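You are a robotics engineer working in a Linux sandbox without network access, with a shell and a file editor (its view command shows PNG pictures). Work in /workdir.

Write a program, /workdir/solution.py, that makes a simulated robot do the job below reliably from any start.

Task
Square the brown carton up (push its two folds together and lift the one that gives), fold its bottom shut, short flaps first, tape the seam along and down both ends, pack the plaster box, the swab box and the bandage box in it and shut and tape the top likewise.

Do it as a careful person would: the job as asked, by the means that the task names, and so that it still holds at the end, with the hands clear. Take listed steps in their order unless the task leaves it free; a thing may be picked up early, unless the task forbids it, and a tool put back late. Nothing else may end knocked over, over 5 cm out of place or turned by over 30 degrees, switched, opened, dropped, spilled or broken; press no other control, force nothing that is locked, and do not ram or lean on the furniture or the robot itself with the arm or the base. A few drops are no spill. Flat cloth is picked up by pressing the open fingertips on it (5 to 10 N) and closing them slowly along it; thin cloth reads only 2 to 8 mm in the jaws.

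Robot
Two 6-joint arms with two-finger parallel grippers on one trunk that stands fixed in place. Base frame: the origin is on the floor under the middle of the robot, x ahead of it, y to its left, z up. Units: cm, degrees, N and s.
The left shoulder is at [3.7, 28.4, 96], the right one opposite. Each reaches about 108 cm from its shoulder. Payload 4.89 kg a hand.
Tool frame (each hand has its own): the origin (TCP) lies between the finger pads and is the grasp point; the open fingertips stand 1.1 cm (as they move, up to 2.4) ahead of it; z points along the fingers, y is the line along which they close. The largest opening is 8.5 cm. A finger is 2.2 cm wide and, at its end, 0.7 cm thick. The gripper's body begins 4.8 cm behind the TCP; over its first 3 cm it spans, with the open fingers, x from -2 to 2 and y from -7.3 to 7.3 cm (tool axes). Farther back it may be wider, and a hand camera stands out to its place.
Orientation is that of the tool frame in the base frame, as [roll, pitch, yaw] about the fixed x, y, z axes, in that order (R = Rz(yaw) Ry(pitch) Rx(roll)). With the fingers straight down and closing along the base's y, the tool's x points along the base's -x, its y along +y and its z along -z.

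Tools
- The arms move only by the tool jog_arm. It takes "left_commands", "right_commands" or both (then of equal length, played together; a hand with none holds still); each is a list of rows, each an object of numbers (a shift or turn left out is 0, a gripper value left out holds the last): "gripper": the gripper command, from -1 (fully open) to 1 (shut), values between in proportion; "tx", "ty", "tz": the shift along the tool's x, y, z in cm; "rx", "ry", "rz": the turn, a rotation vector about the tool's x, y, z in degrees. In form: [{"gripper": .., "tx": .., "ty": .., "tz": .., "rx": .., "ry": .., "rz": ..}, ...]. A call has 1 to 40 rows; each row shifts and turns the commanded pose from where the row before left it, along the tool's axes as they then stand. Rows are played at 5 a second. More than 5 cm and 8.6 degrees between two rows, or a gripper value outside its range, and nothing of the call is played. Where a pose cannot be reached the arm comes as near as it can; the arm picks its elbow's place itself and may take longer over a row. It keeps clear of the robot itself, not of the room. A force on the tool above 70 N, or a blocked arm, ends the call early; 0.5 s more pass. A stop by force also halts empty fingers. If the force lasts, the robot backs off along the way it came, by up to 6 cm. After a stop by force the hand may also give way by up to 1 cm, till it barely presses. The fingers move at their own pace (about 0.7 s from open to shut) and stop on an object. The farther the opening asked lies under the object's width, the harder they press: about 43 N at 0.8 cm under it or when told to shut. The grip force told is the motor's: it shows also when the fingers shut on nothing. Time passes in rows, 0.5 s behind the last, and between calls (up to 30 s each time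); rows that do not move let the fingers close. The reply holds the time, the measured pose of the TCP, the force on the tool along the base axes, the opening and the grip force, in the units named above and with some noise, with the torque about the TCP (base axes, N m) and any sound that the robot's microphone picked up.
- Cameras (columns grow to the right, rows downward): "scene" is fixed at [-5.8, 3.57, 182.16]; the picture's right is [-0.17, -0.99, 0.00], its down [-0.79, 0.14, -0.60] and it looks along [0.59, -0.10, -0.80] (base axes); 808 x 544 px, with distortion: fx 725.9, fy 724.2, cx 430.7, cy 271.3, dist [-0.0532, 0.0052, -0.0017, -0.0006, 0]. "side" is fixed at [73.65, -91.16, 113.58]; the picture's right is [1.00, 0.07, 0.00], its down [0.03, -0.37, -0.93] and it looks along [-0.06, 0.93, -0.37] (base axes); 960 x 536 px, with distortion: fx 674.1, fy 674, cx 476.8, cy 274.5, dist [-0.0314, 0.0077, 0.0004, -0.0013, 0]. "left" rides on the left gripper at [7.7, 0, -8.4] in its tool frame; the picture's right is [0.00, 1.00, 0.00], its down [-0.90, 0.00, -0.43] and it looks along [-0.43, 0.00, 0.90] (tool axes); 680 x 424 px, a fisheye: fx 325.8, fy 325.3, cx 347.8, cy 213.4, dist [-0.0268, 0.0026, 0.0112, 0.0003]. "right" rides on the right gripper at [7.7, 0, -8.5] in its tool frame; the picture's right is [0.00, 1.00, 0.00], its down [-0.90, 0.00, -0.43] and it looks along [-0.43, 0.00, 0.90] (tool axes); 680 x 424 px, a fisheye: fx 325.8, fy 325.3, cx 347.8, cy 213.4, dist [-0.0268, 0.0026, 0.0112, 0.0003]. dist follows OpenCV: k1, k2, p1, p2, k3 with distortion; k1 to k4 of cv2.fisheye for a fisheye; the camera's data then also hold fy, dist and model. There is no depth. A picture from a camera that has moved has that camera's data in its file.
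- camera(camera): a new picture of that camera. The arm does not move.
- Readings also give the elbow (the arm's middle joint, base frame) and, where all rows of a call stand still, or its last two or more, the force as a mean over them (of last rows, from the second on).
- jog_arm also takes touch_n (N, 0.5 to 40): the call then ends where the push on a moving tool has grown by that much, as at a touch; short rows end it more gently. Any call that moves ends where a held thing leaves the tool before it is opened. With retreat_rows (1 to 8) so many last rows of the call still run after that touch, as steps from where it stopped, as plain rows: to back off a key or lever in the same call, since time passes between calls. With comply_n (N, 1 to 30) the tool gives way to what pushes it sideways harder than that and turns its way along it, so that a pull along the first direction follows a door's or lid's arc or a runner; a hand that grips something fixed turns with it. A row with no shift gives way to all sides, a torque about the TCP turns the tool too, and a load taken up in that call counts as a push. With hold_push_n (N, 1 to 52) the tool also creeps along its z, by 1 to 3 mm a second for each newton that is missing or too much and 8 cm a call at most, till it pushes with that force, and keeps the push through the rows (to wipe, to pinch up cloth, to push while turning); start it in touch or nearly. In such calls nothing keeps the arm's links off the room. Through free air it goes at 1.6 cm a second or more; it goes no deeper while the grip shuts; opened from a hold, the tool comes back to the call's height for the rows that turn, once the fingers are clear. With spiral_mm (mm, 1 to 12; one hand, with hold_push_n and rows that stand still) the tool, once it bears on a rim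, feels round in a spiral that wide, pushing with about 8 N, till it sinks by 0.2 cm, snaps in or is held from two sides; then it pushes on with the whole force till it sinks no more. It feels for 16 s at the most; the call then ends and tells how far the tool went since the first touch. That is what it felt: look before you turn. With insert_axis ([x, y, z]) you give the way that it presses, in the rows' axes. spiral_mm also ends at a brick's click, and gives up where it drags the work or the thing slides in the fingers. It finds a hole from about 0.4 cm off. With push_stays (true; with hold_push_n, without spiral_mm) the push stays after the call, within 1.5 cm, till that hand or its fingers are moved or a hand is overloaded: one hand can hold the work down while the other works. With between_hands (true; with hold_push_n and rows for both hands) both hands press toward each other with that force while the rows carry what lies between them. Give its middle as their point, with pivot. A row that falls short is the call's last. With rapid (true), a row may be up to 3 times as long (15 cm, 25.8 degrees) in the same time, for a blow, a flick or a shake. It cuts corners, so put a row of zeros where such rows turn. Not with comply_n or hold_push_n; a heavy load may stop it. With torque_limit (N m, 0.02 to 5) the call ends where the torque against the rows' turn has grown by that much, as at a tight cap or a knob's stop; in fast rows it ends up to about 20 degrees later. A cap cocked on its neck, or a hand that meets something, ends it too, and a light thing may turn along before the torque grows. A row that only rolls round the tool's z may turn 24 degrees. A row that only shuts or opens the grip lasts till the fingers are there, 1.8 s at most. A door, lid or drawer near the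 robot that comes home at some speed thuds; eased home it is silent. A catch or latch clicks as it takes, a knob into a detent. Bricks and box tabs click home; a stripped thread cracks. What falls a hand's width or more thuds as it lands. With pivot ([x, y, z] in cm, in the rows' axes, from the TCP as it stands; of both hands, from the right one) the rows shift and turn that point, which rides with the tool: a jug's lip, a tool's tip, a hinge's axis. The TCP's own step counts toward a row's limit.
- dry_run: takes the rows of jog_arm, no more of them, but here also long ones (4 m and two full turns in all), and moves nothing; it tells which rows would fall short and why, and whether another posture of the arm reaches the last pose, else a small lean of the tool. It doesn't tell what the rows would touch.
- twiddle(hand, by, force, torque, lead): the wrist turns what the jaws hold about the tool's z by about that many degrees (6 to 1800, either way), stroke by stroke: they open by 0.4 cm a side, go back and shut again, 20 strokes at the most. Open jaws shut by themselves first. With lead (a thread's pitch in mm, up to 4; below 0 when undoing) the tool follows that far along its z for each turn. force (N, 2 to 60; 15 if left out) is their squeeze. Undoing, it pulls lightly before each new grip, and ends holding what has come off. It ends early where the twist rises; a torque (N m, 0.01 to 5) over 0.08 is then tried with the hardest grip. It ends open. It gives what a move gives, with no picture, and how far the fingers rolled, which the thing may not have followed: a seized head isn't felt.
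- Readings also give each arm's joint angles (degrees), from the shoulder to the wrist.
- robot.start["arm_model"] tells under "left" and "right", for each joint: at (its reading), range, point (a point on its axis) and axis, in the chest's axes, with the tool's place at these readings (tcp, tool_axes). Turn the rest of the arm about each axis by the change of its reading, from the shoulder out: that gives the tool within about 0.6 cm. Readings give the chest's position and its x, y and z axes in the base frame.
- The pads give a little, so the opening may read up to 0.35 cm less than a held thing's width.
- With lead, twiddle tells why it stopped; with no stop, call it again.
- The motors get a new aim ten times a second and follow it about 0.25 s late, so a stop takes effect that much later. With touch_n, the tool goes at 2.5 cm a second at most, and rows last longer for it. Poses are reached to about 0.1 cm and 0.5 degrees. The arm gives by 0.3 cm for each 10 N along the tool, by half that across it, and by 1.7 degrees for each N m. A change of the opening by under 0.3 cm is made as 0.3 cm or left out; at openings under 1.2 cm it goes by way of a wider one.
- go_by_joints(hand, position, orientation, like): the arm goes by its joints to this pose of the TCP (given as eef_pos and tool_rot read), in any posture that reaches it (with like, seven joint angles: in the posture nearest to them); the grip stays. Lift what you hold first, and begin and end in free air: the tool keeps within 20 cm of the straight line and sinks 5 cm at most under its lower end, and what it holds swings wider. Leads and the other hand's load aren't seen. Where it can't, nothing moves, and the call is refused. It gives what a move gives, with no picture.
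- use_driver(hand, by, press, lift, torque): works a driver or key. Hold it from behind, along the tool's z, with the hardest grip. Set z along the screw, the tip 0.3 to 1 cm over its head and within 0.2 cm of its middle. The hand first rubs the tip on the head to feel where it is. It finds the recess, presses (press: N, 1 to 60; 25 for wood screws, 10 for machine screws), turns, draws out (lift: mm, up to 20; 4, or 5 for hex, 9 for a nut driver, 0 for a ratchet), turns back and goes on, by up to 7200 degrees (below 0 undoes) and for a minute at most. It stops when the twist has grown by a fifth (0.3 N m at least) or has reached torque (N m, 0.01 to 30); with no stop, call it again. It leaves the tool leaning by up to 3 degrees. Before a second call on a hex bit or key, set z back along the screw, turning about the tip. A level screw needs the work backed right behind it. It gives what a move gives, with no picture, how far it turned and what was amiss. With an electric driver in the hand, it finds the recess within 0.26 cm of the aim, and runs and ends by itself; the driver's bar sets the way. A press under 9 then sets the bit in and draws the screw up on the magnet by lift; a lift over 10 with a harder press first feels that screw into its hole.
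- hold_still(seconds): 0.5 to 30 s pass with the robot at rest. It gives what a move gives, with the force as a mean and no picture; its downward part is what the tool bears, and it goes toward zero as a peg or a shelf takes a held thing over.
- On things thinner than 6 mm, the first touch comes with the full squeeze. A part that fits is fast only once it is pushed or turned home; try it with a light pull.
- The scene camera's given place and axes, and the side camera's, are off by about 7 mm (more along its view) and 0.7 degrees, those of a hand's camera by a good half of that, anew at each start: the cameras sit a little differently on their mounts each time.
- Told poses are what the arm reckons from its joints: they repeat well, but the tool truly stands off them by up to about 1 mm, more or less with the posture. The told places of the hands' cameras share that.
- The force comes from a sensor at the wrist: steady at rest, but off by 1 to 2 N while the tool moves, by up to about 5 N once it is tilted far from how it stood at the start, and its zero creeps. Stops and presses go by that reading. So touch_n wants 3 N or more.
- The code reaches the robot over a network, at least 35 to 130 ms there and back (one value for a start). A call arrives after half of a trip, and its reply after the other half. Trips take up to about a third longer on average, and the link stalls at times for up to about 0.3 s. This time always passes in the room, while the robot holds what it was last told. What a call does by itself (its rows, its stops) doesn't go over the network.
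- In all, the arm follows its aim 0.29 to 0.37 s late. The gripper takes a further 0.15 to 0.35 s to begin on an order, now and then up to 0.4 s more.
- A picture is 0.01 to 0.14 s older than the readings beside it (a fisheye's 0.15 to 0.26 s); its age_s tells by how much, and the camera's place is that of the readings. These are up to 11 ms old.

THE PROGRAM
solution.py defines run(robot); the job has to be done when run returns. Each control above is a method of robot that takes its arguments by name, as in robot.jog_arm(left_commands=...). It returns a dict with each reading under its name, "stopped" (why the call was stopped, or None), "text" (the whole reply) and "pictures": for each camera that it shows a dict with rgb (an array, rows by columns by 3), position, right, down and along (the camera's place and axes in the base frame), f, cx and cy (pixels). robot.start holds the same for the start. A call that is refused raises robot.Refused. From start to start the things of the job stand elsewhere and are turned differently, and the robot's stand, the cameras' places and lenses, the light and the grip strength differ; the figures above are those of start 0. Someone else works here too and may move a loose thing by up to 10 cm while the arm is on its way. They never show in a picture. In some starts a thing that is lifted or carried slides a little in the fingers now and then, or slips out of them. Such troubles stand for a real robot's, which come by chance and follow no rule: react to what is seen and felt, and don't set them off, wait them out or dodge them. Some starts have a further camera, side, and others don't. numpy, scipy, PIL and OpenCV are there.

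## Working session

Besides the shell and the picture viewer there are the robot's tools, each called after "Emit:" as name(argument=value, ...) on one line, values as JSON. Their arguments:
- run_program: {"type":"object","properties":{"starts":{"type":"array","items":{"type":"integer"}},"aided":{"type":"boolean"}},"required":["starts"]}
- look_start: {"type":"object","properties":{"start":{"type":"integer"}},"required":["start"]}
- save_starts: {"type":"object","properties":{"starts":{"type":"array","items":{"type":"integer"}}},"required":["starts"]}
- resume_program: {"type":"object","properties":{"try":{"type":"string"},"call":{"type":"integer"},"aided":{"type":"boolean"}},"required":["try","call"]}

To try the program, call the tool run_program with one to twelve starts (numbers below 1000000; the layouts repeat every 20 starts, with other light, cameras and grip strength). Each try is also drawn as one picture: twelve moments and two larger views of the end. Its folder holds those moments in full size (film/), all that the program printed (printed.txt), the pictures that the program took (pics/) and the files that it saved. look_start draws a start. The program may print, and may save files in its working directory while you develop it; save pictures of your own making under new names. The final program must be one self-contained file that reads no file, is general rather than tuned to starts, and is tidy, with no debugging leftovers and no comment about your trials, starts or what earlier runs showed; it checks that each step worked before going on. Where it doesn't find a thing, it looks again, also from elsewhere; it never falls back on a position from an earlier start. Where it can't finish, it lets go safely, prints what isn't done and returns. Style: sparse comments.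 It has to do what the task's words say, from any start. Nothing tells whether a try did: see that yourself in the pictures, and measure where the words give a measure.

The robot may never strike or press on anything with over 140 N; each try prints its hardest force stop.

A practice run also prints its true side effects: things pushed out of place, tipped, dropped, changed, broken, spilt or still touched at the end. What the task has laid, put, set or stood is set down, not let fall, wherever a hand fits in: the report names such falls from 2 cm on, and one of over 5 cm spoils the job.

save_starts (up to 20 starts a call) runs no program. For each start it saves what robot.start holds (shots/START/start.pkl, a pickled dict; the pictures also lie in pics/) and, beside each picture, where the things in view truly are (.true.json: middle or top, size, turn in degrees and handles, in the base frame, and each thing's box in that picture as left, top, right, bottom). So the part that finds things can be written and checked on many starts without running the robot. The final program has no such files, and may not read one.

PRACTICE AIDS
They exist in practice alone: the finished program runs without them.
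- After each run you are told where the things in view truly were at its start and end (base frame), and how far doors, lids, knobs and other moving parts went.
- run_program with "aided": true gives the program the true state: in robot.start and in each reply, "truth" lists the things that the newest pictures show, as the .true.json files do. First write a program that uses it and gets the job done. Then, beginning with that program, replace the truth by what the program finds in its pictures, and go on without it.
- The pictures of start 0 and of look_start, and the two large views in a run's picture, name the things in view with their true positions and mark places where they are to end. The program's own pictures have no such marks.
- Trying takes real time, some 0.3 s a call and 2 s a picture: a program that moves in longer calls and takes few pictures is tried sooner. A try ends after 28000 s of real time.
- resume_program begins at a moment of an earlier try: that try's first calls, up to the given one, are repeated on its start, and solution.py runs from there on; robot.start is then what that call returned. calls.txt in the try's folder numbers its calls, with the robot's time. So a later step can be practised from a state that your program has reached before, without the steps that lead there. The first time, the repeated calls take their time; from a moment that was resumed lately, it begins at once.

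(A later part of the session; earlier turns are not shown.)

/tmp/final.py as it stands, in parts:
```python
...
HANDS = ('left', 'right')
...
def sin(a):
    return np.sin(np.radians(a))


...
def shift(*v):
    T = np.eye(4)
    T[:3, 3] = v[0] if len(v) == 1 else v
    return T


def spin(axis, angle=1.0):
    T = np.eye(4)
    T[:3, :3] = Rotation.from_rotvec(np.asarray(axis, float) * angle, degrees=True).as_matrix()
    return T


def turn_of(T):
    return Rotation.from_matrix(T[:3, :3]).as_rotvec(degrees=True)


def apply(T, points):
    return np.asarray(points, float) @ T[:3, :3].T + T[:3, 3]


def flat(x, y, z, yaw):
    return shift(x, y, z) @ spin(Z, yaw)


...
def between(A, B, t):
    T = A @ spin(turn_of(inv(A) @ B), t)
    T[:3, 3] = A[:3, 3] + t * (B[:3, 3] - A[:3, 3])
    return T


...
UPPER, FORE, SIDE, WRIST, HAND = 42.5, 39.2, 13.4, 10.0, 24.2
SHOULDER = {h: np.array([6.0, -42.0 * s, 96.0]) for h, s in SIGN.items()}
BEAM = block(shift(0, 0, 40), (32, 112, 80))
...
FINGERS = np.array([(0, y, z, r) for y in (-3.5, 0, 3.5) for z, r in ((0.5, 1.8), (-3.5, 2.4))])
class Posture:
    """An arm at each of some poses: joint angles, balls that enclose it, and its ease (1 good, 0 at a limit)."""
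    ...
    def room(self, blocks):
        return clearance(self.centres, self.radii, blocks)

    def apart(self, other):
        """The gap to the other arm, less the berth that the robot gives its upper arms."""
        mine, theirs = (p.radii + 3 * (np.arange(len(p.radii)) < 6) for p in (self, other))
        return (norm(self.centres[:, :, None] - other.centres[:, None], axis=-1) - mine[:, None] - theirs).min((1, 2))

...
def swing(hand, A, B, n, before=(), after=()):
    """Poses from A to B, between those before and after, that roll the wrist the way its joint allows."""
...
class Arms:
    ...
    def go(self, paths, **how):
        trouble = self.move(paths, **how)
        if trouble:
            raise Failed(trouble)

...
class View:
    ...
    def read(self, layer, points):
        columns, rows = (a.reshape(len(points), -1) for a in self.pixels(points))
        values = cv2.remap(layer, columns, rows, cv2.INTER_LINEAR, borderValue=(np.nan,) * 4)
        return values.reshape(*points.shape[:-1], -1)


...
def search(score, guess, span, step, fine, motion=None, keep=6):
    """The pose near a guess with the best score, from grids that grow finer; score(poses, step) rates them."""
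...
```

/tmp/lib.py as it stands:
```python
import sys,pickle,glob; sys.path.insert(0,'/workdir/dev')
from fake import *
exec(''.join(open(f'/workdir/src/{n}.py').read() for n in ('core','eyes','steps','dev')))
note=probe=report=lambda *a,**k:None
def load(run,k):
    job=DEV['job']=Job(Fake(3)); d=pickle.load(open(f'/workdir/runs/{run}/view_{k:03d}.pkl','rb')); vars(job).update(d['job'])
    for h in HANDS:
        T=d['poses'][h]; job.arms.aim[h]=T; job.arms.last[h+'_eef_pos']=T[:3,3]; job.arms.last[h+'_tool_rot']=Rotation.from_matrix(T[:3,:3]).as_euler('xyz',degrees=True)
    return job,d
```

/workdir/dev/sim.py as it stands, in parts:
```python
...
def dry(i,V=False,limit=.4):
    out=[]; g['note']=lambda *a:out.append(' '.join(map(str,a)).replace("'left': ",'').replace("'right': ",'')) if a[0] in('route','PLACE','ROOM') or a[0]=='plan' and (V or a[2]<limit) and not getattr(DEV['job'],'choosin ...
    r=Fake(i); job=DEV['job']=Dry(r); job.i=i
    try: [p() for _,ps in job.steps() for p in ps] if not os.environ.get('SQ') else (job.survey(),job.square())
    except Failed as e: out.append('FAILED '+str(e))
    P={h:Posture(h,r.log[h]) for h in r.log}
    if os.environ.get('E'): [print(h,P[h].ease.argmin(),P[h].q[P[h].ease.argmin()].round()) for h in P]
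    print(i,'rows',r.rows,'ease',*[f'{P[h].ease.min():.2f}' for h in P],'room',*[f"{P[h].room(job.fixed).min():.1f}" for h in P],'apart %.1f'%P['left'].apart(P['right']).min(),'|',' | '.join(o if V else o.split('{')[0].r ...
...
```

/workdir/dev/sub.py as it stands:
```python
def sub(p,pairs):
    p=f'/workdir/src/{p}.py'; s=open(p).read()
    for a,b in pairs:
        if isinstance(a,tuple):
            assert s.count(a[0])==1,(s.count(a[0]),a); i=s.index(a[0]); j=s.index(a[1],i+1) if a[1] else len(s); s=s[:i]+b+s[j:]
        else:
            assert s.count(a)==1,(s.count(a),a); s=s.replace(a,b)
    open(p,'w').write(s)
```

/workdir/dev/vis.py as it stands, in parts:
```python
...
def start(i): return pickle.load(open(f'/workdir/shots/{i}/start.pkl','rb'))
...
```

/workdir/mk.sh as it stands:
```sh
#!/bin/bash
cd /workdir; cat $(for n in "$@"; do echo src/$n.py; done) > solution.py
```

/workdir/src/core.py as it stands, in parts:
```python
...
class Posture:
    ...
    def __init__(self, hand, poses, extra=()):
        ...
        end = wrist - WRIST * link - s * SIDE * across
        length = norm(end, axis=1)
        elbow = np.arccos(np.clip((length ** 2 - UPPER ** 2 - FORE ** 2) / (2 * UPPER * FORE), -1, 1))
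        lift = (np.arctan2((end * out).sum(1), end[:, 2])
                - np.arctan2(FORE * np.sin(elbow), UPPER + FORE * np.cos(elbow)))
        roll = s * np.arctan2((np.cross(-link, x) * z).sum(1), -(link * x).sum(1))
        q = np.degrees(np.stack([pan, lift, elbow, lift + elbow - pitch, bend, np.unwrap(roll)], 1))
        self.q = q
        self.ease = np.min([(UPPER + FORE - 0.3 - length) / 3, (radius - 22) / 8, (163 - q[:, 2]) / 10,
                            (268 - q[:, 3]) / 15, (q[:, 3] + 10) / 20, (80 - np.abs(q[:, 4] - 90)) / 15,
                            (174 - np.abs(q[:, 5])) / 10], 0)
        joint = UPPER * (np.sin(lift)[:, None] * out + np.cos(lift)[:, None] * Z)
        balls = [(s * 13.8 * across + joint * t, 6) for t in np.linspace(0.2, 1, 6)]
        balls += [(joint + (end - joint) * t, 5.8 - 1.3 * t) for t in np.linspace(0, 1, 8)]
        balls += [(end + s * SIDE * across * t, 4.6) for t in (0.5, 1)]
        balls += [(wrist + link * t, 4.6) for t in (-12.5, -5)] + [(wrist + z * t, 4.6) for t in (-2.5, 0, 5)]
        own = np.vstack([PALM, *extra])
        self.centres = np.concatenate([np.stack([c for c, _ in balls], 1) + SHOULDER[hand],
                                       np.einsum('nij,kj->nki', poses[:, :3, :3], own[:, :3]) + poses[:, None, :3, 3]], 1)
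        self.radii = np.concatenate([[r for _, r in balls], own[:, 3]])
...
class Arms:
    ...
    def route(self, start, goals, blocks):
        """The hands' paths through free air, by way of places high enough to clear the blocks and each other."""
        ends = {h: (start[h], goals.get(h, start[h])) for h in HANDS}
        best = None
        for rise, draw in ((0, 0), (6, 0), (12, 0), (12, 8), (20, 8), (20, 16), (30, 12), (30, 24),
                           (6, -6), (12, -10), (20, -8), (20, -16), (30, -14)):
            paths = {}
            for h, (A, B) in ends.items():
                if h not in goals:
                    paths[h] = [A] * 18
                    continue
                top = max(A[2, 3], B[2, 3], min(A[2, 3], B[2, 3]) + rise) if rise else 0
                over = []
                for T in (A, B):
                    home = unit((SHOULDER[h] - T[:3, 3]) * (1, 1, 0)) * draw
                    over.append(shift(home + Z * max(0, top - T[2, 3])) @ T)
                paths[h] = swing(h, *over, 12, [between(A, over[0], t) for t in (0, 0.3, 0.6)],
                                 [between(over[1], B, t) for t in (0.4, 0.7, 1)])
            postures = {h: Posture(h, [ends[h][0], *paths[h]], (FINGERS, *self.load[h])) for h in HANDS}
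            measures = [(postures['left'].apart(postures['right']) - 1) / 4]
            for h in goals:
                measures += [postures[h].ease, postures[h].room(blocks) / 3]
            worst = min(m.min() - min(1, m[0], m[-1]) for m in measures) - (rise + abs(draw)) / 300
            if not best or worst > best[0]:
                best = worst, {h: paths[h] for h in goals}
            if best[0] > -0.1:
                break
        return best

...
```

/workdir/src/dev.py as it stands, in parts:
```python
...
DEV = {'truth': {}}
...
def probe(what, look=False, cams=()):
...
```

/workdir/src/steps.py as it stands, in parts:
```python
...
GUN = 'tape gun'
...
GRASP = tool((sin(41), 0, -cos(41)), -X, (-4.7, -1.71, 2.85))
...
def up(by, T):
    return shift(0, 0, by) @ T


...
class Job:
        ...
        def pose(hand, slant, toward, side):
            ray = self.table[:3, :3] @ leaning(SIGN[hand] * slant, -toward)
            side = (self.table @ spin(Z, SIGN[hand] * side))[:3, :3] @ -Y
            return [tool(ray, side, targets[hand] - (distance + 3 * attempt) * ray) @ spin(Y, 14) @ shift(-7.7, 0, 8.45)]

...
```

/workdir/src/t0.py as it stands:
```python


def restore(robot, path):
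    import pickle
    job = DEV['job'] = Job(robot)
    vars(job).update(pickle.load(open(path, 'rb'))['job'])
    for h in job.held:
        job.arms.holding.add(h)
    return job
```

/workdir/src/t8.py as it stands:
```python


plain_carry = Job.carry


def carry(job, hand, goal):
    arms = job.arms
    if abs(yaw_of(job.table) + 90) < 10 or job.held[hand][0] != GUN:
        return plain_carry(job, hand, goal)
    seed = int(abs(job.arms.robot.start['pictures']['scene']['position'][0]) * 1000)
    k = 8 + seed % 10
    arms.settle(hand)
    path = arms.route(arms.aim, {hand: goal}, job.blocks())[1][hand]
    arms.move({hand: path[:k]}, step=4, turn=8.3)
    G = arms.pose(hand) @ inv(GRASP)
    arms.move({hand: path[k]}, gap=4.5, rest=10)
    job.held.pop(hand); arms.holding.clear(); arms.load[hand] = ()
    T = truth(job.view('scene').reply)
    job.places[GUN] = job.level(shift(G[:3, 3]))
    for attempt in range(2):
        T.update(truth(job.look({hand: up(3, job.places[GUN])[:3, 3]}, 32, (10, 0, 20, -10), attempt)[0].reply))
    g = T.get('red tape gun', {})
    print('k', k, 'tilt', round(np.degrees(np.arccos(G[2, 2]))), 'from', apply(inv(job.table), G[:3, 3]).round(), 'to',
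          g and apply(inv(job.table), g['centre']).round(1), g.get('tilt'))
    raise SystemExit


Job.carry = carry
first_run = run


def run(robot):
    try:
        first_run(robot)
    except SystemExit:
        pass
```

Emit:
run_program(starts=[103], aided=true)

```text
start 103: the program ran to its end; ended at 1 s after 8 calls; force stops 0; side effects: none; picture: runs/049_start103/film.png
truly, at the start (base frame, cm): brown carton middle [40.9, -14.1, 72.2], turned -99.0 degrees; plaster box middle [31.5, 13.5, 73.6], turned -103.0 degrees; brown carton inside top [36.8, -13.4, 79.8], turned -99.0 degrees; swab box middle [41.6, 7.4, 73.9], turned -87.0 degrees; bandage box middle [52.6, 12.3, 73.8], turned 164.0 degrees; carton leaflet middle [64.5, -23.2, 85.3], turned -90.0 degrees; brown carton back top flap middle [47.1, -30.2, 73.1], turned to 0.0 degrees (shut 90.0, open 0.0); brown carton front top flap middle [49.5, -15.4, 72.2], turned to 0.0 degrees (shut 90.0, open 0.0); brown carton left top flap middle [49.6, -11.9, 72.8], turned to 0.0 degrees (shut 90.0, open 0.0); brown carton right top flap middle [46.2, -33.6, 72.4], turned to -0.0 degrees (shut 90.0, open 0.0); brown carton back wall middle [38.6, -28.9, 73.1], turned to 178.0 degrees (shut 90.0, open 0.0); brown carton left wall middle [41.5, -10.6, 72.8], turned to 2.0 degrees (shut 90.0, open 0.0); brown carton right wall middle [38.1, -32.4, 72.4], turned to 2.0 degrees (shut 90.0, open 0.0); brown carton back bottom flap middle [30.1, -27.6, 73.1], turned to 0.0 degrees (shut 90.0, open 0.0); brown carton front bottom flap middle [32.4, -12.8, 72.2], turned to 0.0 degrees (shut 90.0, open 0.0); brown carton left bottom flap middle [33.3, -9.4, 72.8], turned to 0.0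 degrees (shut 90.0, open 0.0)
truly, at the end (base frame, cm): brown carton middle [40.9, -14.1, 72.2], turned -99.0 degrees; plaster box middle [31.5, 13.5, 73.6], turned -103.0 degrees; brown carton inside top [36.8, -13.4, 79.8], turned -99.0 degrees; swab box middle [41.6, 7.4, 73.9], turned -87.0 degrees; bandage box middle [52.6, 12.3, 73.8], turned 164.0 degrees; carton leaflet middle [64.5, -23.2, 85.3], turned -90.0 degrees; brown carton back top flap middle [47.1, -30.2, 73.1], turned to 0.0 degrees (shut 90.0, open 0.0); brown carton front top flap middle [49.5, -15.4, 72.2], turned to 0.0 degrees (shut 90.0, open 0.0); brown carton left top flap middle [49.6, -11.9, 72.8], turned to 0.0 degrees (shut 90.0, open 0.0); brown carton right top flap middle [46.2, -33.6, 72.4], turned to -0.0 degrees (shut 90.0, open 0.0); brown carton back wall middle [38.6, -28.9, 73.1], turned to 178.0 degrees (shut 90.0, open 0.0); brown carton left wall middle [41.5, -10.6, 72.8], turned to 2.0 degrees (shut 90.0, open 0.0); brown carton right wall middle [38.1, -32.4, 72.4], turned to 2.0 degrees (shut 90.0, open 0.0); brown carton back bottom flap middle [30.1, -27.6, 73.1], turned to 0.0 degrees (shut 90.0, open 0.0); brown carton front bottom flap middle [32.4, -12.8, 72.2], turned to 0.0 degrees (shut 90.0, open 0.0); brown carton left bottom flap middle [33.3, -9.4, 72.8], turned to 0.0 degrees (shut 90.0, open 0.0)
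truly, parts that move: brown carton back top flap turns from 90 (shut) to 0 (open) degrees: 0 at the start, 0 to 0 on the way, 0 at the end; brown carton front top flap turns from 90 (shut) to 0 (open) degrees: 0 at the start, 0 to 0 on the way, 0 at the end; brown carton left top flap turns from 90 (shut) to 0 (open) degrees: 0 at the start, 0 to 0 on the way, 0 at the end; brown carton right top flap turns from 90 (shut) to 0 (open) degrees: -0 at the start, -0 to -0 on the way, -0 at the end; brown carton back wall turns from 90 (shut) to 0 (open) degrees: 178 at the start, 178 to 178 on the way, 178 at the end; brown carton left wall turns from 90 (shut) to 0 (open) degrees: 2 at the start, 2 to 2 on the way, 2 at the end; brown carton right wall turns from 90 (shut) to 0 (open) degrees: 2 at the start, 2 to 2 on the way, 2 at the end; brown carton back bottom flap turns from 90 (shut) to 0 (open) degrees: 0 at the start, 0 to 0 on the way, 0 at the end
0 0 9 [-59.  18. 160. 207.  60. -42.] right hand would fall short: row 8 (row 8: the arm would meet the robot's body; short by 1.2 cm and 1.0 degrees; no clear posture reaches the last pose from here; it does with the tool turned by [-11.0, 2.0, -10.0] degrees about the base axes)
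0 0 5 [-59.  34. 159. 222.  60. -42.] every row is in reach
0 0 0 [-59.  51. 157. 237.  60. -42.] right hand would fall short: row 8 (row 8: the arm would meet the robot's body; short by 1.9 cm and 2.0 degrees; no clear posture reaches the last pose from here; it does with the tool turned by [-6.0, 12.0, -7.0] degrees about the base axes)
2 0 5 [-56.  33. 156. 220.  62. -39.] every row is in reach
4 0 5 [-53.  33. 153. 218.  63. -36.] every row is in reach
0 20 5 [-65.  23. 154. 188.  50. -72.] every row is in reach
0 -20 5 [-45.  39. 159. 238.  80. -12.] every row is in reach
0 -40 5 [-28.  36. 154. 229. 104.  16.] every row is in reach
```

```bash
cd /workdir; cat > /tmp/a.py <<'EOF'
exec(open('/tmp/lib.py').read())
job,d=load('048_start103',18); G=job.places[GUN]
def show(T,label):
    P=Posture('right',[T]); c=P.centres[0]; r=P.radii
    dz=np.maximum(c[:,2]-102,0)
    ds=np.hypot(norm(c[:,:2]-SHOULDER['right'][:2],axis=1),dz)-r
    print(label,P.q[0].round(),'beam',P.room([BEAM]).round(1),'shoulder',ds[12:21].round(1))
for dv, yaw, h in ((0, 0, 9), (0, 0, 5), (0, 0, 0), (2, 0, 5), (4, 0, 5), (0, 20, 5), (0, -20, 5), (0, -40, 5),(2,0,0),(4,0,0),(0,20,0)):
    show(up(h, G @ flat(dv, 0, 0, yaw) @ GRASP),(dv,yaw,h))
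show(d['poses']['right'],'reached')
EOF
python3 /tmp/a.py
```

```text
(0, 0, 9) [-59.  18. 160. 207.  60. -42.] beam [12.7] shoulder [ 9.8 10.2 11.5 15.3 13.7 18.7 20.9 22.4 25.5]
(0, 0, 5) [-59.  34. 159. 222.  60. -42.] beam [8.7] shoulder [11.2 10.2 11.5 15.3 13.7 18.7 20.8 22.4 25.5]
(0, 0, 0) [-59.  51. 157. 237.  60. -42.] beam [3.7] shoulder [12.6 10.2 11.5 15.3 13.7 18.7 20.8 22.4 25.5]
(2, 0, 5) [-56.  33. 156. 220.  62. -39.] beam [8.5] shoulder [13.1 12.5 13.6 17.  15.4 20.5 22.7 24.2 27.4]
(4, 0, 5) [-53.  33. 153. 218.  63. -36.] beam [8.4] shoulder [15.1 14.7 15.7 18.8 17.1 22.4 24.6 26.1 29.3]
(0, 20, 5) [-65.  23. 154. 188.  50. -72.] beam [11.8] shoulder [13.8 14.4 15.4 18.5 16.6 22.7 26.  27.  29.2]
(0, -20, 5) [-45.  39. 159. 238.  80. -12.] beam [7.2] shoulder [11.7 10.2 11.5 15.3 13.9 18.2 19.9 21.4 24.6]
(0, -40, 5) [-28.  36. 154. 229. 104.  16.] beam [8.8] shoulder [14.6 13.8 14.9 18.1 16.6 21.3 23.7 24.7 27. ]
(2, 0, 0) [-56.  48. 154. 233.  62. -39.] beam [3.5] shoulder [14.4 12.5 13.6 17.  15.4 20.5 22.7 24.2 27.4]
(4, 0, 0) [-53.  47. 151. 230.  63. -36.] beam [3.5] shoulder [16.2 14.7 15.7 18.8 17.1 22.4 24.6 26.1 29.3]
(0, 20, 0) [-65.  38. 153. 202.  50. -72.] beam [7.] shoulder [15.2 14.4 15.4 18.5 16.6 22.7 26.  27.  29.2]
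reached [-60.  12. 159. 198.  60. -43.] beam [14.4] shoulder [ 9.5 10.4 11.7 15.4 13.9 18.9 21.5 22.7 25.7]
```

```bash
cd /workdir && cat > /tmp/c.py <<'EOF'
import sys
exec(open('/workdir/dev/sim.py').read().split("if __name__")[0])
rng=np.random.default_rng(0); out=[]
for i in (3,1,11):
    dry(i); r=DEV['job'].arms.robot
    for h in HANDS:
        P=Posture(h,r.log[h]); idx=np.flatnonzero((P.room([BEAM])<7)|(P.q[:,2]>151)); print(i,h,len(idx))
        last=None
        for k in idx:
            T=np.array(r.log[h][k])
            if last is None or norm(T[:3,3]-last[:3,3])>3 or norm(turn_of(inv(T)@last))>12:
                last=T; out.append((i,h,T))
                for _ in range(2): out.append((-1,h,shift(rng.normal(0,2,3)+(-1.5,0,-1))@T@spin(rng.normal(0,5,3))))
print(len(out)); pickle.dump(out,open('/workdir/dev/probe_poses.pkl','wb'))
EOF
python3 /tmp/c.py | cut -c1-100; cat > src/t9.py <<'EOF'


def run(robot):
    import pickle
    arms, out = Arms(robot), []
    arms.go({'left': shift(10, 25, 10) @ arms.aim['left'], 'right': shift(0, -15, 5) @ arms.aim['right']})
    for i, h, T in pickle.load(open('/workdir/dev/probe_poses.pkl', 'rb')):
        rows, A = [], arms.pose(h)
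        for B in [*swing(h, A, up(12, T), 8), up(6, T), T]:
            D = inv(A) @ B; A = B
            rows.append(dict(zip(('tx', 'ty', 'tz', 'rx', 'ry', 'rz'), map(float, [*D[:3, 3], *turn_of(D)]))))
        out.append((i, h, T, robot.dry_run(**{h + '_commands': rows})['text']))
    pickle.dump(out, open('probe.pkl', 'wb'))
EOF
./mk.sh core eyes steps dev t0 t9
```

```text
3 rows 2070 ease 1.28 0.13 room 0.9 0.9 apart 3.6 | ROOM [ 6.4 -2.1] 0.58 | ROOM None 0.78 | PLACE 0
3 left 62
3 right 267
1 rows 1944 ease 1.12 1.13 room 0.7 2.1 apart 4.5 | ROOM None 0.71 | PLACE 0.33 [ -5.  -18.3] 10 | r
1 left 33
1 right 5
11 rows 1939 ease 0.95 1.39 room 0.9 2.1 apart 3.0 | ROOM None 0.7 | PLACE 0.33 [-11.  -20.1] 0 | ro
11 left 16
11 right 5
291
```

Emit:
run_program(starts=[0], aided=true)

```text
start 0: the program crashed; ended at 3 s after 1 calls; force stops 1, the hardest at 81 N; side effects: none; picture: runs/050_start0/film.png
truly, at the start (base frame, cm): brown carton middle [72.1, -14.2, 72.2], turned -45.0 degrees; plaster box middle [44.4, -0.7, 73.6], turned 177.0 degrees; brown carton inside top [69.1, -17.1, 79.8], turned -45.0 degrees; swab box middle [53.0, 6.9, 73.9], turned -32.0 degrees; bandage box middle [67.6, 12.2, 73.8], turned -40.0 degrees; brown carton back bottom flap middle [76.6, -30.9, 73.1], turned to 0.0 degrees (shut 90.0, open 0.0); brown carton right bottom flap middle [79.3, -33.1, 72.4], turned to -0.0 degrees (shut 90.0, open 0.0); brown carton front bottom flap middle [66.0, -20.3, 72.2], turned to 0.0 degrees (shut 90.0, open 0.0); brown carton back wall middle [82.7, -24.8, 73.1], turned to 178.0 degrees (shut 90.0, open 0.0); brown carton left bottom flap middle [63.8, -17.5, 72.8], turned to 0.0 degrees (shut 90.0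, open 0.0); brown carton right wall middle [85.2, -27.3, 72.4], turned to 2.0 degrees (shut 90.0, open 0.0); brown carton left wall middle [69.6, -11.7, 72.8], turned to 2.0 degrees (shut 90.0, open 0.0); brown carton back top flap middle [88.8, -18.7, 73.1], turned to 0.0 degrees (shut 90.0, open 0.0); brown carton right top flap middle [91.0, -21.4, 72.4], turned to -0.0 degrees (shut 90.0, open 0.0); brown carton front top flap middle [78.2, -8.1, 72.2], turned to 0.0 degrees (shut 90.0, open 0.0); brown carton left top flap middle [75.4, -5.9, 72.8], turned to 0.0 degrees (shut 90.0, open 0.0)
truly, at the end (base frame, cm): brown carton middle [72.1, -14.2, 72.2], turned -45.0 degrees; plaster box middle [44.4, -0.7, 73.6], turned 177.0 degrees; brown carton inside top [69.1, -17.1, 79.8], turned -45.0 degrees; swab box middle [53.0, 6.9, 73.9], turned -32.0 degrees; bandage box middle [67.6, 12.2, 73.8], turned -40.0 degrees; brown carton back bottom flap middle [76.6, -30.9, 73.1], turned to 0.0 degrees (shut 90.0, open 0.0); brown carton right bottom flap middle [79.3, -33.1, 72.4], turned to -0.0 degrees (shut 90.0, open 0.0); brown carton right wall middle [85.2, -27.3, 72.4], turned to 2.0 degrees (shut 90.0, open 0.0); brown carton back wall middle [82.7, -24.8, 73.1], turned to 178.0 degrees (shut 90.0, open 0.0); brown carton front bottom flap middle [66.0, -20.3, 72.2], turned to 0.0 degrees (shut 90.0, open 0.0)
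truly, parts that move: brown carton back bottom flap turns from 90 (shut) to 0 (open) degrees: 0 at the start, 0 to 0 on the way, 0 at the end; brown carton right bottom flap turns from 90 (shut) to 0 (open) degrees: -0 at the start, -0 to -0 on the way, -0 at the end; brown carton front bottom flap turns from 90 (shut) to 0 (open) degrees: 0 at the start, 0 to 0 on the way, 0 at the end; brown carton back wall turns from 90 (shut) to 0 (open) degrees: 178 at the start, 178 to 178 on the way, 178 at the end; brown carton left bottom flap turns from 90 (shut) to 0 (open) degrees: 0 at the start, 0 to 0 on the way, 0 at the end; brown carton right wall turns from 90 (shut) to 0 (open) degrees: 2 at the start, 2 to 2 on the way, 2 at the end; brown carton left wall turns from 90 (shut) to 0 (open) degrees: 2 at the start, 2 to 2 on the way, 2 at the end; brown carton back top flap turns from 90 (shut) to 0 (open) degrees: 0 at the start, 0 to 0 on the way, 0 at the end
Traceback (most recent call last):
  File "solution.py", line 1703, in run
    arms.go({'left': shift(10, 25, 10) @ arms.aim['left'], 'right': shift(0, -15, 5) @ arms.aim['right']})
    ~~~~~~~^^^^^^^^^^^^^^^^^^^^^^^^^^^^^^^^^^^^^^^^^^^^^^^^^^^^^^^^^^^^^^^^^^^^^^^^^^^^^^^^^^^^^^^^^^^^^^^
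  File "solution.py", line 288, in go
    raise Failed(trouble)
<run_path>.Failed: stopped in row 10 (left hand): the force on the tool passed its limit at 81 N (the readings are from after the stop); the commanded pose is now the measured one
```

```bash
cd /workdir && sed -i '/arms.go({.left.: shift(10, 25/d' src/t9.py && ./mk.sh core eyes steps dev t0 t9
```

```text
(no output)
```

Emit:
run_program(starts=[0], aided=true)

```text
start 0: the program ran to its end; ended at 37 s after 291 calls; force stops 0; side effects: none; picture: runs/051_start0/film.png
truly, at the start (base frame, cm): brown carton middle [72.1, -14.2, 72.2], turned -45.0 degrees; plaster box middle [44.4, -0.7, 73.6], turned 177.0 degrees; brown carton inside top [69.1, -17.1, 79.8], turned -45.0 degrees; swab box middle [53.0, 6.9, 73.9], turned -32.0 degrees; bandage box middle [67.6, 12.2, 73.8], turned -40.0 degrees; brown carton back bottom flap middle [76.6, -30.9, 73.1], turned to 0.0 degrees (shut 90.0, open 0.0); brown carton right bottom flap middle [79.3, -33.1, 72.4], turned to -0.0 degrees (shut 90.0, open 0.0); brown carton front bottom flap middle [66.0, -20.3, 72.2], turned to 0.0 degrees (shut 90.0, open 0.0); brown carton back wall middle [82.7, -24.8, 73.1], turned to 178.0 degrees (shut 90.0, open 0.0); brown carton left bottom flap middle [63.8, -17.5, 72.8], turned to 0.0 degrees (shut 90.0, open 0.0); brown carton right wall middle [85.2, -27.3, 72.4], turned to 2.0 degrees (shut 90.0, open 0.0); brown carton left wall middle [69.6, -11.7, 72.8], turned to 2.0 degrees (shut 90.0, open 0.0); brown carton back top flap middle [88.8, -18.7, 73.1], turned to 0.0 degrees (shut 90.0, open 0.0); brown carton right top flap middle [91.0, -21.4, 72.4], turned to -0.0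 degrees (shut 90.0, open 0.0); brown carton front top flap middle [78.2, -8.1, 72.2], turned to 0.0 degrees (shut 90.0, open 0.0); brown carton left top flap middle [75.4, -5.9, 72.8], turned to 0.0 degrees (shut 90.0, open 0.0)
truly, at the end (base frame, cm): brown carton middle [72.1, -14.2, 72.2], turned -45.0 degrees; plaster box middle [44.4, -0.7, 73.6], turned 177.0 degrees; brown carton inside top [69.1, -17.1, 79.8], turned -45.0 degrees; swab box middle [53.0, 6.9, 73.9], turned -32.0 degrees; bandage box middle [67.6, 12.2, 73.8], turned -40.0 degrees; brown carton back bottom flap middle [76.6, -30.9, 73.1], turned to 0.0 degrees (shut 90.0, open 0.0); brown carton right bottom flap middle [79.3, -33.1, 72.4], turned to -0.0 degrees (shut 90.0, open 0.0); brown carton front bottom flap middle [66.0, -20.3, 72.2], turned to 0.0 degrees (shut 90.0, open 0.0); brown carton back wall middle [82.7, -24.8, 73.1], turned to 178.0 degrees (shut 90.0, open 0.0); brown carton left bottom flap middle [63.8, -17.5, 72.8], turned to 0.0 degrees (shut 90.0, open 0.0); brown carton right wall middle [85.2, -27.3, 72.4], turned to 2.0 degrees (shut 90.0, open 0.0); brown carton left wall middle [69.6, -11.7, 72.8], turned to 2.0 degrees (shut 90.0, open 0.0); brown carton back top flap middle [88.8, -18.7, 73.1], turned to 0.0 degrees (shut 90.0, open 0.0); brown carton right top flap middle [91.0, -21.4, 72.4], turned to -0.0 degrees (shut 90.0, open 0.0); brown carton front top flap middle [78.2, -8.1, 72.2], turned to 0.0 degrees (shut 90.0, open 0.0); brown carton left top flap middle [75.4, -5.9, 72.8], turned to 0.0 degrees (shut 90.0, open 0.0)
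truly, parts that move: brown carton back bottom flap turns from 90 (shut) to 0 (open) degrees: 0 at the start, 0 to 0 on the way, 0 at the end; brown carton right bottom flap turns from 90 (shut) to 0 (open) degrees: -0 at the start, -0 to -0 on the way, -0 at the end; brown carton front bottom flap turns from 90 (shut) to 0 (open) degrees: 0 at the start, 0 to 0 on the way, 0 at the end; brown carton back wall turns from 90 (shut) to 0 (open) degrees: 178 at the start, 178 to 178 on the way, 178 at the end; brown carton left bottom flap turns from 90 (shut) to 0 (open) degrees: 0 at the start, 0 to 0 on the way, 0 at the end; brown carton right wall turns from 90 (shut) to 0 (open) degrees: 2 at the start, 2 to 2 on the way, 2 at the end; brown carton left wall turns from 90 (shut) to 0 (open) degrees: 2 at the start, 2 to 2 on the way, 2 at the end; brown carton back top flap turns from 90 (shut) to 0 (open) degrees: 0 at the start, 0 to 0 on the way, 0 at the end
```

```bash
cd /workdir && cat > /tmp/a.py <<'EOF'
exec(open('/tmp/lib.py').read())
import collections
R=pickle.load(open(sorted(glob.glob('runs/*_start0/probe.pkl'))[-1],'rb')); rows=[]
for i,h,T,text in R:
    P=Posture(h,[T]); Tb,half,_=BEAM
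    d=np.abs(apply(Tb,P.centres[0]))-half; d=norm(np.maximum(d,0),axis=-1)+np.minimum(d.max(-1),0)-P.radii
    m=re.search(r'row 10: ([^;)]*)(; short by ([\d.]+))?',text)
    rows.append((i,h,P.q[0],d.min(),d.argmin(),P.centres[0][d.argmin()],m.group(1) if m else 'ok' if 'every' in text or '10' not in text.split('(')[0] else text[:90],float(m.group(3) or 0) if m else 0))
print(collections.Counter(r[6] for r in rows))
body=[r for r in rows if r[6]=='ok' or 'body' in r[6]]
for lo,hi in ((0,152),(152,156),(156,158),(158,160),(160,180)):
    print('elbow',lo,hi,[f"{sum(r[6]!='ok' for r in s)}/{len(s)}" for a,b in ((-9,0),(0,1.5),(1.5,3),(3,4.5),(4.5,6),(6,99)) for s in [[r for r in body if lo<=r[2][2]<hi and a<=r[3]<b]]])
for r in [r for r in body if r[6]!='ok' and r[2][2]<158][:28]: print(r[0],r[1][0],r[2].round(),round(r[3],1),r[4],r[5].round(),r[7])
EOF
python3 /tmp/a.py
```

```text
Counter({'ok': 185, "the arm would meet the robot's body": 53, "right hand would fall short: row 9, 10 (row 9: the arm would meet the robot's body; short ": 29, "right hand would fall short: row 8, 9, 10 (row 8: the arm would meet the robot's body; sho": 20, "right hand would fall short: row 7, 8, 9, 10 (row 7: the arm would meet the robot's body; ": 4})
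elbow 0 152 ['6/6', '0/6', '0/12', '0/25', '0/17', '0/53']
elbow 152 156 ['1/1', '0/0', '0/0', '0/1', '0/1', '1/39']
elbow 156 158 ['0/0', '0/0', '0/0', '3/3', '0/0', '0/20']
elbow 158 160 ['1/1', '1/1', '0/0', '0/0', '3/3', '18/30']
elbow 160 180 ['1/1', '0/0', '0/0', '2/2', '4/4', '65/65']
-1 l [-32.  63. 137. 260.  61. -68.] -1.8 16 [19. 18. 76.] 6.2
-1 l [-72.  50. 123. 201. 142.  -7.] -1.4 22 [17.  1. 78.] 3.1
-1 l [-74.  44. 124. 186. 145.  15.] -3.2 22 [15.  0. 80.] 2.7
-1 l [-73.  46. 116. 173. 154.  15.] -1.2 22 [18. -3. 81.] 1.0
-1 l [-32.  55. 142. 243.  53.  21.] -2.8 16 [17. 19. 81.] 2.6
3 r [-59.  50. 157. 236.  60. -42.] 3.7 13 [ 14. -55.  88.] 0
-1 r [-68.  65. 155. 243.  45. -52.] -0.8 13 [ 11. -54.  84.] 0
-1 r [-43. -38. 153.  80.  54. -90.] 12.7 22 [ 22. -36.  94.] 0
-1 r [-64.  51. 158. 233.  54. -53.] 3.9 13 [ 12. -55.  88.] 0
3 r [-59.  50. 157. 236.  60. -42.] 3.7 13 [ 14. -55.  88.] 0
-1 l [-63.  52. 109. 193. 158. -10.] -1.0 16 [14. -3. 84.] 0.7
```

```bash
cd /workdir && python3 - <<'EOF'
exec(open('dev/sub.py').read())
sub('core',[("(163 - q[:, 2]) / 10","(157 - q[:, 2]) / 6")])
EOF
WHY="gun" V=1 python3 dev/sim.py 3 | tr '|' '\n' | grep -v "look\|pack\|flap" | awk '!s[$0]++' | cut -c1-150
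```

```text
   take the gun right merit -0.41 (0,) ease -0.41@0/3 q=[-59  18 159 207  60 -42] room 2.5 table@2
   take the gun right merit -0.19 (0,) ease -0.19@1/3 q=[-64  41 158 220  54 -56] room 2.5 table@2
   take the gun right merit -1.15 (0,) ease -1.15@0/3 q=[-63  16 164 207  58 -46] room 2.5 table@2
   take the gun right merit -0.91 (0,) ease -0.91@1/3 q=[-69  43 162 224  53 -61] room 2.5 table@2
   take the gun right merit 0.30 (0,) ease 0.30@0/3 q=[-55  20 155 206  62 -38] room 2.5 table@2
   take the gun right merit 0.51 (0,) ease 0.51@1/3 q=[-60  39 154 217  56 -52] room 2.5 table@2
   draw the gun near right merit 1.00 (-8, 0, -1) ease 2.15@0/9 q=[-43   4 139 142  90 -34] room 8.1 table@1
3 rows 2082 ease 1.28 -0.07 room 0.9 0.9 apart 1.9 
 ROOM None 0.17 
 plan square the carton -0.03 {(), (-1, 0)} 
 PLACE -0.07 [ -8.  -14.4] 48 
 plan turn the carton over 0.71 {((45, 0), 45), ((26, 20), 0)} 
 route -0.84 
 plan take the gun -0.41 {(0,), None} 
 plan take the gun -0.19 {(0,), None} 
 plan take the gun -1.15 {(0,), None} 
 plan take the gun -0.91 {(0,), None} 
 plan take the gun 0.3 {(0,), None} 
 plan take the gun 0.51 {(0,), None} 
 plan draw the gun near 1.0 {(-8, 0, -1), None} 
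 route -0.35 
 plan hold the carton from behind 0.23 {((-30, 40), -5, 15), (-48,)} 
 route -0.5 
 plan turn the carton over 1.0 {((35, 0), 55), ((32, 135), 20)} 
 plan turn the carton over 0.29 {((35, 0), 45), ((26, 20), 20)} 
 route -0.74 
 route -0.65
```

```bash
cd /workdir && cat > /tmp/a.py <<'EOF'
exec(open('/tmp/lib.py').read())
R=pickle.load(open(sorted(glob.glob('runs/*_start0/probe.pkl'))[-1],'rb')); rows=[]
for i,h,T,text in R:
    P=Posture(h,[T])
    if h=='right' and 152<P.q[0,2]<161 and P.room([BEAM])[0]>0:
        c=P.centres[0]; S=SHOULDER[h]
        ds=np.hypot(norm(c[:,:2]-S[:2],axis=1),np.maximum(c[:,2]-102,0))-P.radii
        rows.append((round(P.q[0,2],1),int(P.q[0,1]),int(P.q[0,3]),round(ds[9:].min(),1),'.' if 'every' in text or '10' not in text.split('(')[0] else 'X'))
print(' | '.join(' '.join(map(str,r)) for r in sorted(rows) if r[0]>156.3 or r[4]=='X'))
EOF
python3 /tmp/a.py
```

```text
153.1 -38 79 9.2 X | 156.5 -30 177 7.5 . | 156.5 -27 145 7.8 . | 156.5 -5 179 9.3 . | 156.5 -1 139 9.7 . | 156.6 -11 179 8.7 . | 156.7 -30 105 7.5 . | 156.7 50 236 10.4 X | 156.7 50 236 10.4 X | 157.1 -7 175 8.8 . | 157.3 15 152 11.0 . | 157.5 -10 177 8.4 . | 157.6 33 214 11.4 . | 157.7 -17 167 7.7 . | 157.7 50 232 9.7 X | 157.8 -36 151 6.6 . | 157.8 -24 185 7.1 . | 157.8 -6 178 8.5 . | 157.8 3 191 9.4 . | 158.0 31 209 11.3 . | 158.1 -3 164 8.6 . | 158.3 -15 170 7.5 . | 158.4 17 180 10.6 . | 158.5 38 220 10.5 X | 158.5 40 228 10.4 X | 158.5 40 228 10.4 X | 158.6 5 193 9.2 . | 158.7 0 172 8.7 . | 158.7 8 193 9.4 . | 158.7 23 163 10.9 . | 158.7 47 234 9.5 X | 158.7 47 234 9.5 X | 158.9 2 186 8.8 . | 159.0 16 190 10.0 . | 159.2 -44 123 5.4 X | 159.2 -32 115 5.9 X | 159.2 -10 194 7.3 . | 159.2 26 211 10.6 X | 159.2 33 221 10.4 X | 159.2 33 221 10.4 X | 159.3 2 190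 8.4 X | 159.4 1 188 8.3 X | 159.4 67 249 6.1 X | 159.5 19 208 10.1 X | 159.5 28 207 10.3 X | 159.6 -11 170 7.0 . | 159.6 0 188 8.1 X | 159.6 30 217 10.2 X | 159.8 -8 178 7.2 . | 159.8 21 210 10.2 X | 159.8 21 210 10.2 X | 159.8 50 237 8.6 X | 160.0 -8 177 7.0 X | 160.0 25 210 10.1 X | 160.1 -12 129 6.7 X | 160.1 27 216 9.9 X | 160.1 28 217 9.9 X | 160.1 35 224 9.7 X | 160.1 35 224 9.7 X | 160.2 -27 161 5.5 X | 160.2 -11 171 6.6 X | 160.2 -7 174 7.0 X | 160.2 -1 186 7.5 X | 160.2 22 211 9.9 X | 160.3 -11 150 6.6 X | 160.3 12 200 8.9 X | 160.3 31 213 9.7 X | 160.4 13 191 9.0 X | 160.6 2 143 7.7 X | 160.8 -10 181 6.4 X | 160.8 35 224 9.2 X | 160.8 35 224 9.2 X | 161.0 14 203 8.7 X | 161.0 14 203 8.7 X
```

```bash
cd /workdir && python3 - <<'EOF'
exec(open('dev/sub.py').read())
sub('core',[(("        self.ease = np.min(","        joint = UPPER"),'''        tightest = 159 - np.maximum(q[:, 1] - 25, 0) / 8
        self.ease = np.min([(UPPER + FORE - 0.3 - length) / 3, (radius - 22) / 8, (tightest - q[:, 2]) / 4,
                            (268 - q[:, 3]) / 15, (q[:, 3] + 10) / 20, (80 - np.abs(q[:, 4] - 90)) / 15,
                            (174 - np.abs(q[:, 5])) / 10], 0)
''')])
EOF
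python3 /tmp/c.py 2>&1 | head -0; cat > /tmp/c.py <<'EOF'
import sys
exec(open('/workdir/dev/sim.py').read().split("if __name__")[0])
plain=Arms.route
def route(s,start,goals,blocks):
    w,paths=plain(s,start,goals,blocks)
    if w<-0.4 and sys._getframe(1).f_locals.get('worst') is None:
        P={h:Posture(h,[start[h],*paths.get(h,[start[h]]*18)],(FINGERS,*s.load[h])) for h in HANDS}
        print('route',round(w,2),[f.function for f in __import__('inspect').stack()[3:6]],'apart',P['left'].apart(P['right']).min().round(1),end=' ')
        for h in goals:
            r=[P[h].room([b]) for b in blocks]; j=int(np.argmin([x.min() for x in r]))
            print('|',h,'ease',P[h].ease.min().round(1),'block',j,r[j].min().round(1),'@',r[j].argmin(),end=' ')
        print()
    return w,paths
Arms.route=route
dry(int(sys.argv[1]))
EOF
python3 /tmp/c.py 3
```

```text
route -0.84 ['look', 'see', 'turn'] apart 20.3 | left ease 1.3 block 12 1.6 @ 6 | right ease 1.5 block 12 -1.0 @ 6 
route -1.12 ['carry', 'bring_gun', 'tape'] apart 15.3 | right ease 0.8 block 5 -0.8 @ 11 
route -0.56 ['carry', 'put_back', 'tape'] apart 10.4 | right ease 0.4 block 5 0.8 @ 8 
3 rows 2160 ease 1.28 0.20 room 0.9 0.9 apart 3.6 | ROOM [ 6.4 -2.1] 0.46 | ROOM None 0.66 | PLACE 0.07 [ -8.  -14.4] 48 | route -0.84 | take the gun -0.77  | take the gun -0.77  | take the gun -0.28  | take the gun -2.03  | take the gun -1.44  | take the gun 0.38  | route -0.35 | hold the carton from behind 0.23  | route -0.26 | turn the carton over 0.29  | fold the front flap 0.2  | route -1.12 | hold the carton from behind 0.23  | route -0.56
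```

```bash
cd /workdir && python3 - <<'EOF'
exec(open('dev/sub.py').read())
sub('core',[(("        for rise, draw in ((0, 0)","            paths = {}\n"),'''        ways = [(*way, 0, 0) for way in ((0, 0), (6, 0), (12, 0), (12, 8), (20, 8), (20, 16), (30, 12), (30, 24),
                                         (6, -6), (12, -10), (20, -8), (20, -16), (30, -14))]
        for rise, draw, bow, side in ways + list(itertools.product((6, 12, 20), (0,), (5, 10), range(0, 360, 45))):
'''),
('''                                 [between(over[1], B, t) for t in (0.4, 0.7, 1)])
''','''                                 [between(over[1], B, t) for t in (0.4, 0.7, 1)])
                paths[h] = [shift(bow * sin(180 * k / 17) * spin(Z, side)[:3, 0]) @ T for k, T in enumerate(paths[h])]
'''),
("(rise + abs(draw)) / 300","(rise + abs(draw) + bow) / 300")])
EOF
python3 /tmp/c.py 3; python3 /tmp/c.py 9;  python3 /tmp/c.py 1
```

```text
route -0.84 ['look', 'see', 'turn'] apart 20.3 | left ease 1.3 block 12 1.6 @ 6 | right ease 1.5 block 12 -1.0 @ 6 
route -0.8 ['carry', 'bring_gun', 'tape'] apart 9.3 | right ease 0.3 block 4 0.5 @ 3 
route -0.56 ['carry', 'put_back', 'tape'] apart 10.4 | right ease 0.4 block 5 0.8 @ 8 
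3 rows 2146 ease 1.28 0.20 room 0.9 0.9 apart 3.6 | ROOM [ 6.4 -2.1] 0.46 | ROOM None 0.66 | PLACE 0.07 [ -8.  -14.4] 48 | route -0.84 | take the gun -0.77  | take the gun -0.77  | take the gun -0.28  | take the gun -2.03  | take the gun -1.44  | take the gun 0.38  | route -0.35 | hold the carton from behind 0.23  | route -0.26 | turn the carton over 0.29  | fold the front flap 0.2  | route -0.8 | hold the carton from behind 0.23  | route -0.56
9 rows 2100 ease 0.02 0.56 room 2.9 2.1 apart 3.3 | ROOM [-6.4 -1.9] 0.74 | ROOM None 0.94 | PLACE 0.4 [ -8.  -20.1] 0 | take the gun -0.26  | take the gun -0.26  | take the gun -0.56 
route -0.42 ['look', 'see', 'turn'] apart 15.9 | left ease 1.7 block 3 1.3 @ 5 | right ease 1.1 block 12 1.3 @ 6 
1 rows 1949 ease 1.12 1.13 room 0.7 2.1 apart 4.5 | ROOM None 0.71 | PLACE 0.33 [ -5.  -18.3] 10 | route -0.42
```

```bash
cd /workdir && sed -i 's/\* 1000)/* 100 + .5)/; s/k = 8 + seed % 10/k = 11 + seed % 7/; s/gap=4.5, rest=10/gap=8.5, rest=10/' src/t8.py && ./mk.sh core eyes steps dev t1 t8
```

```text
(no output)
```

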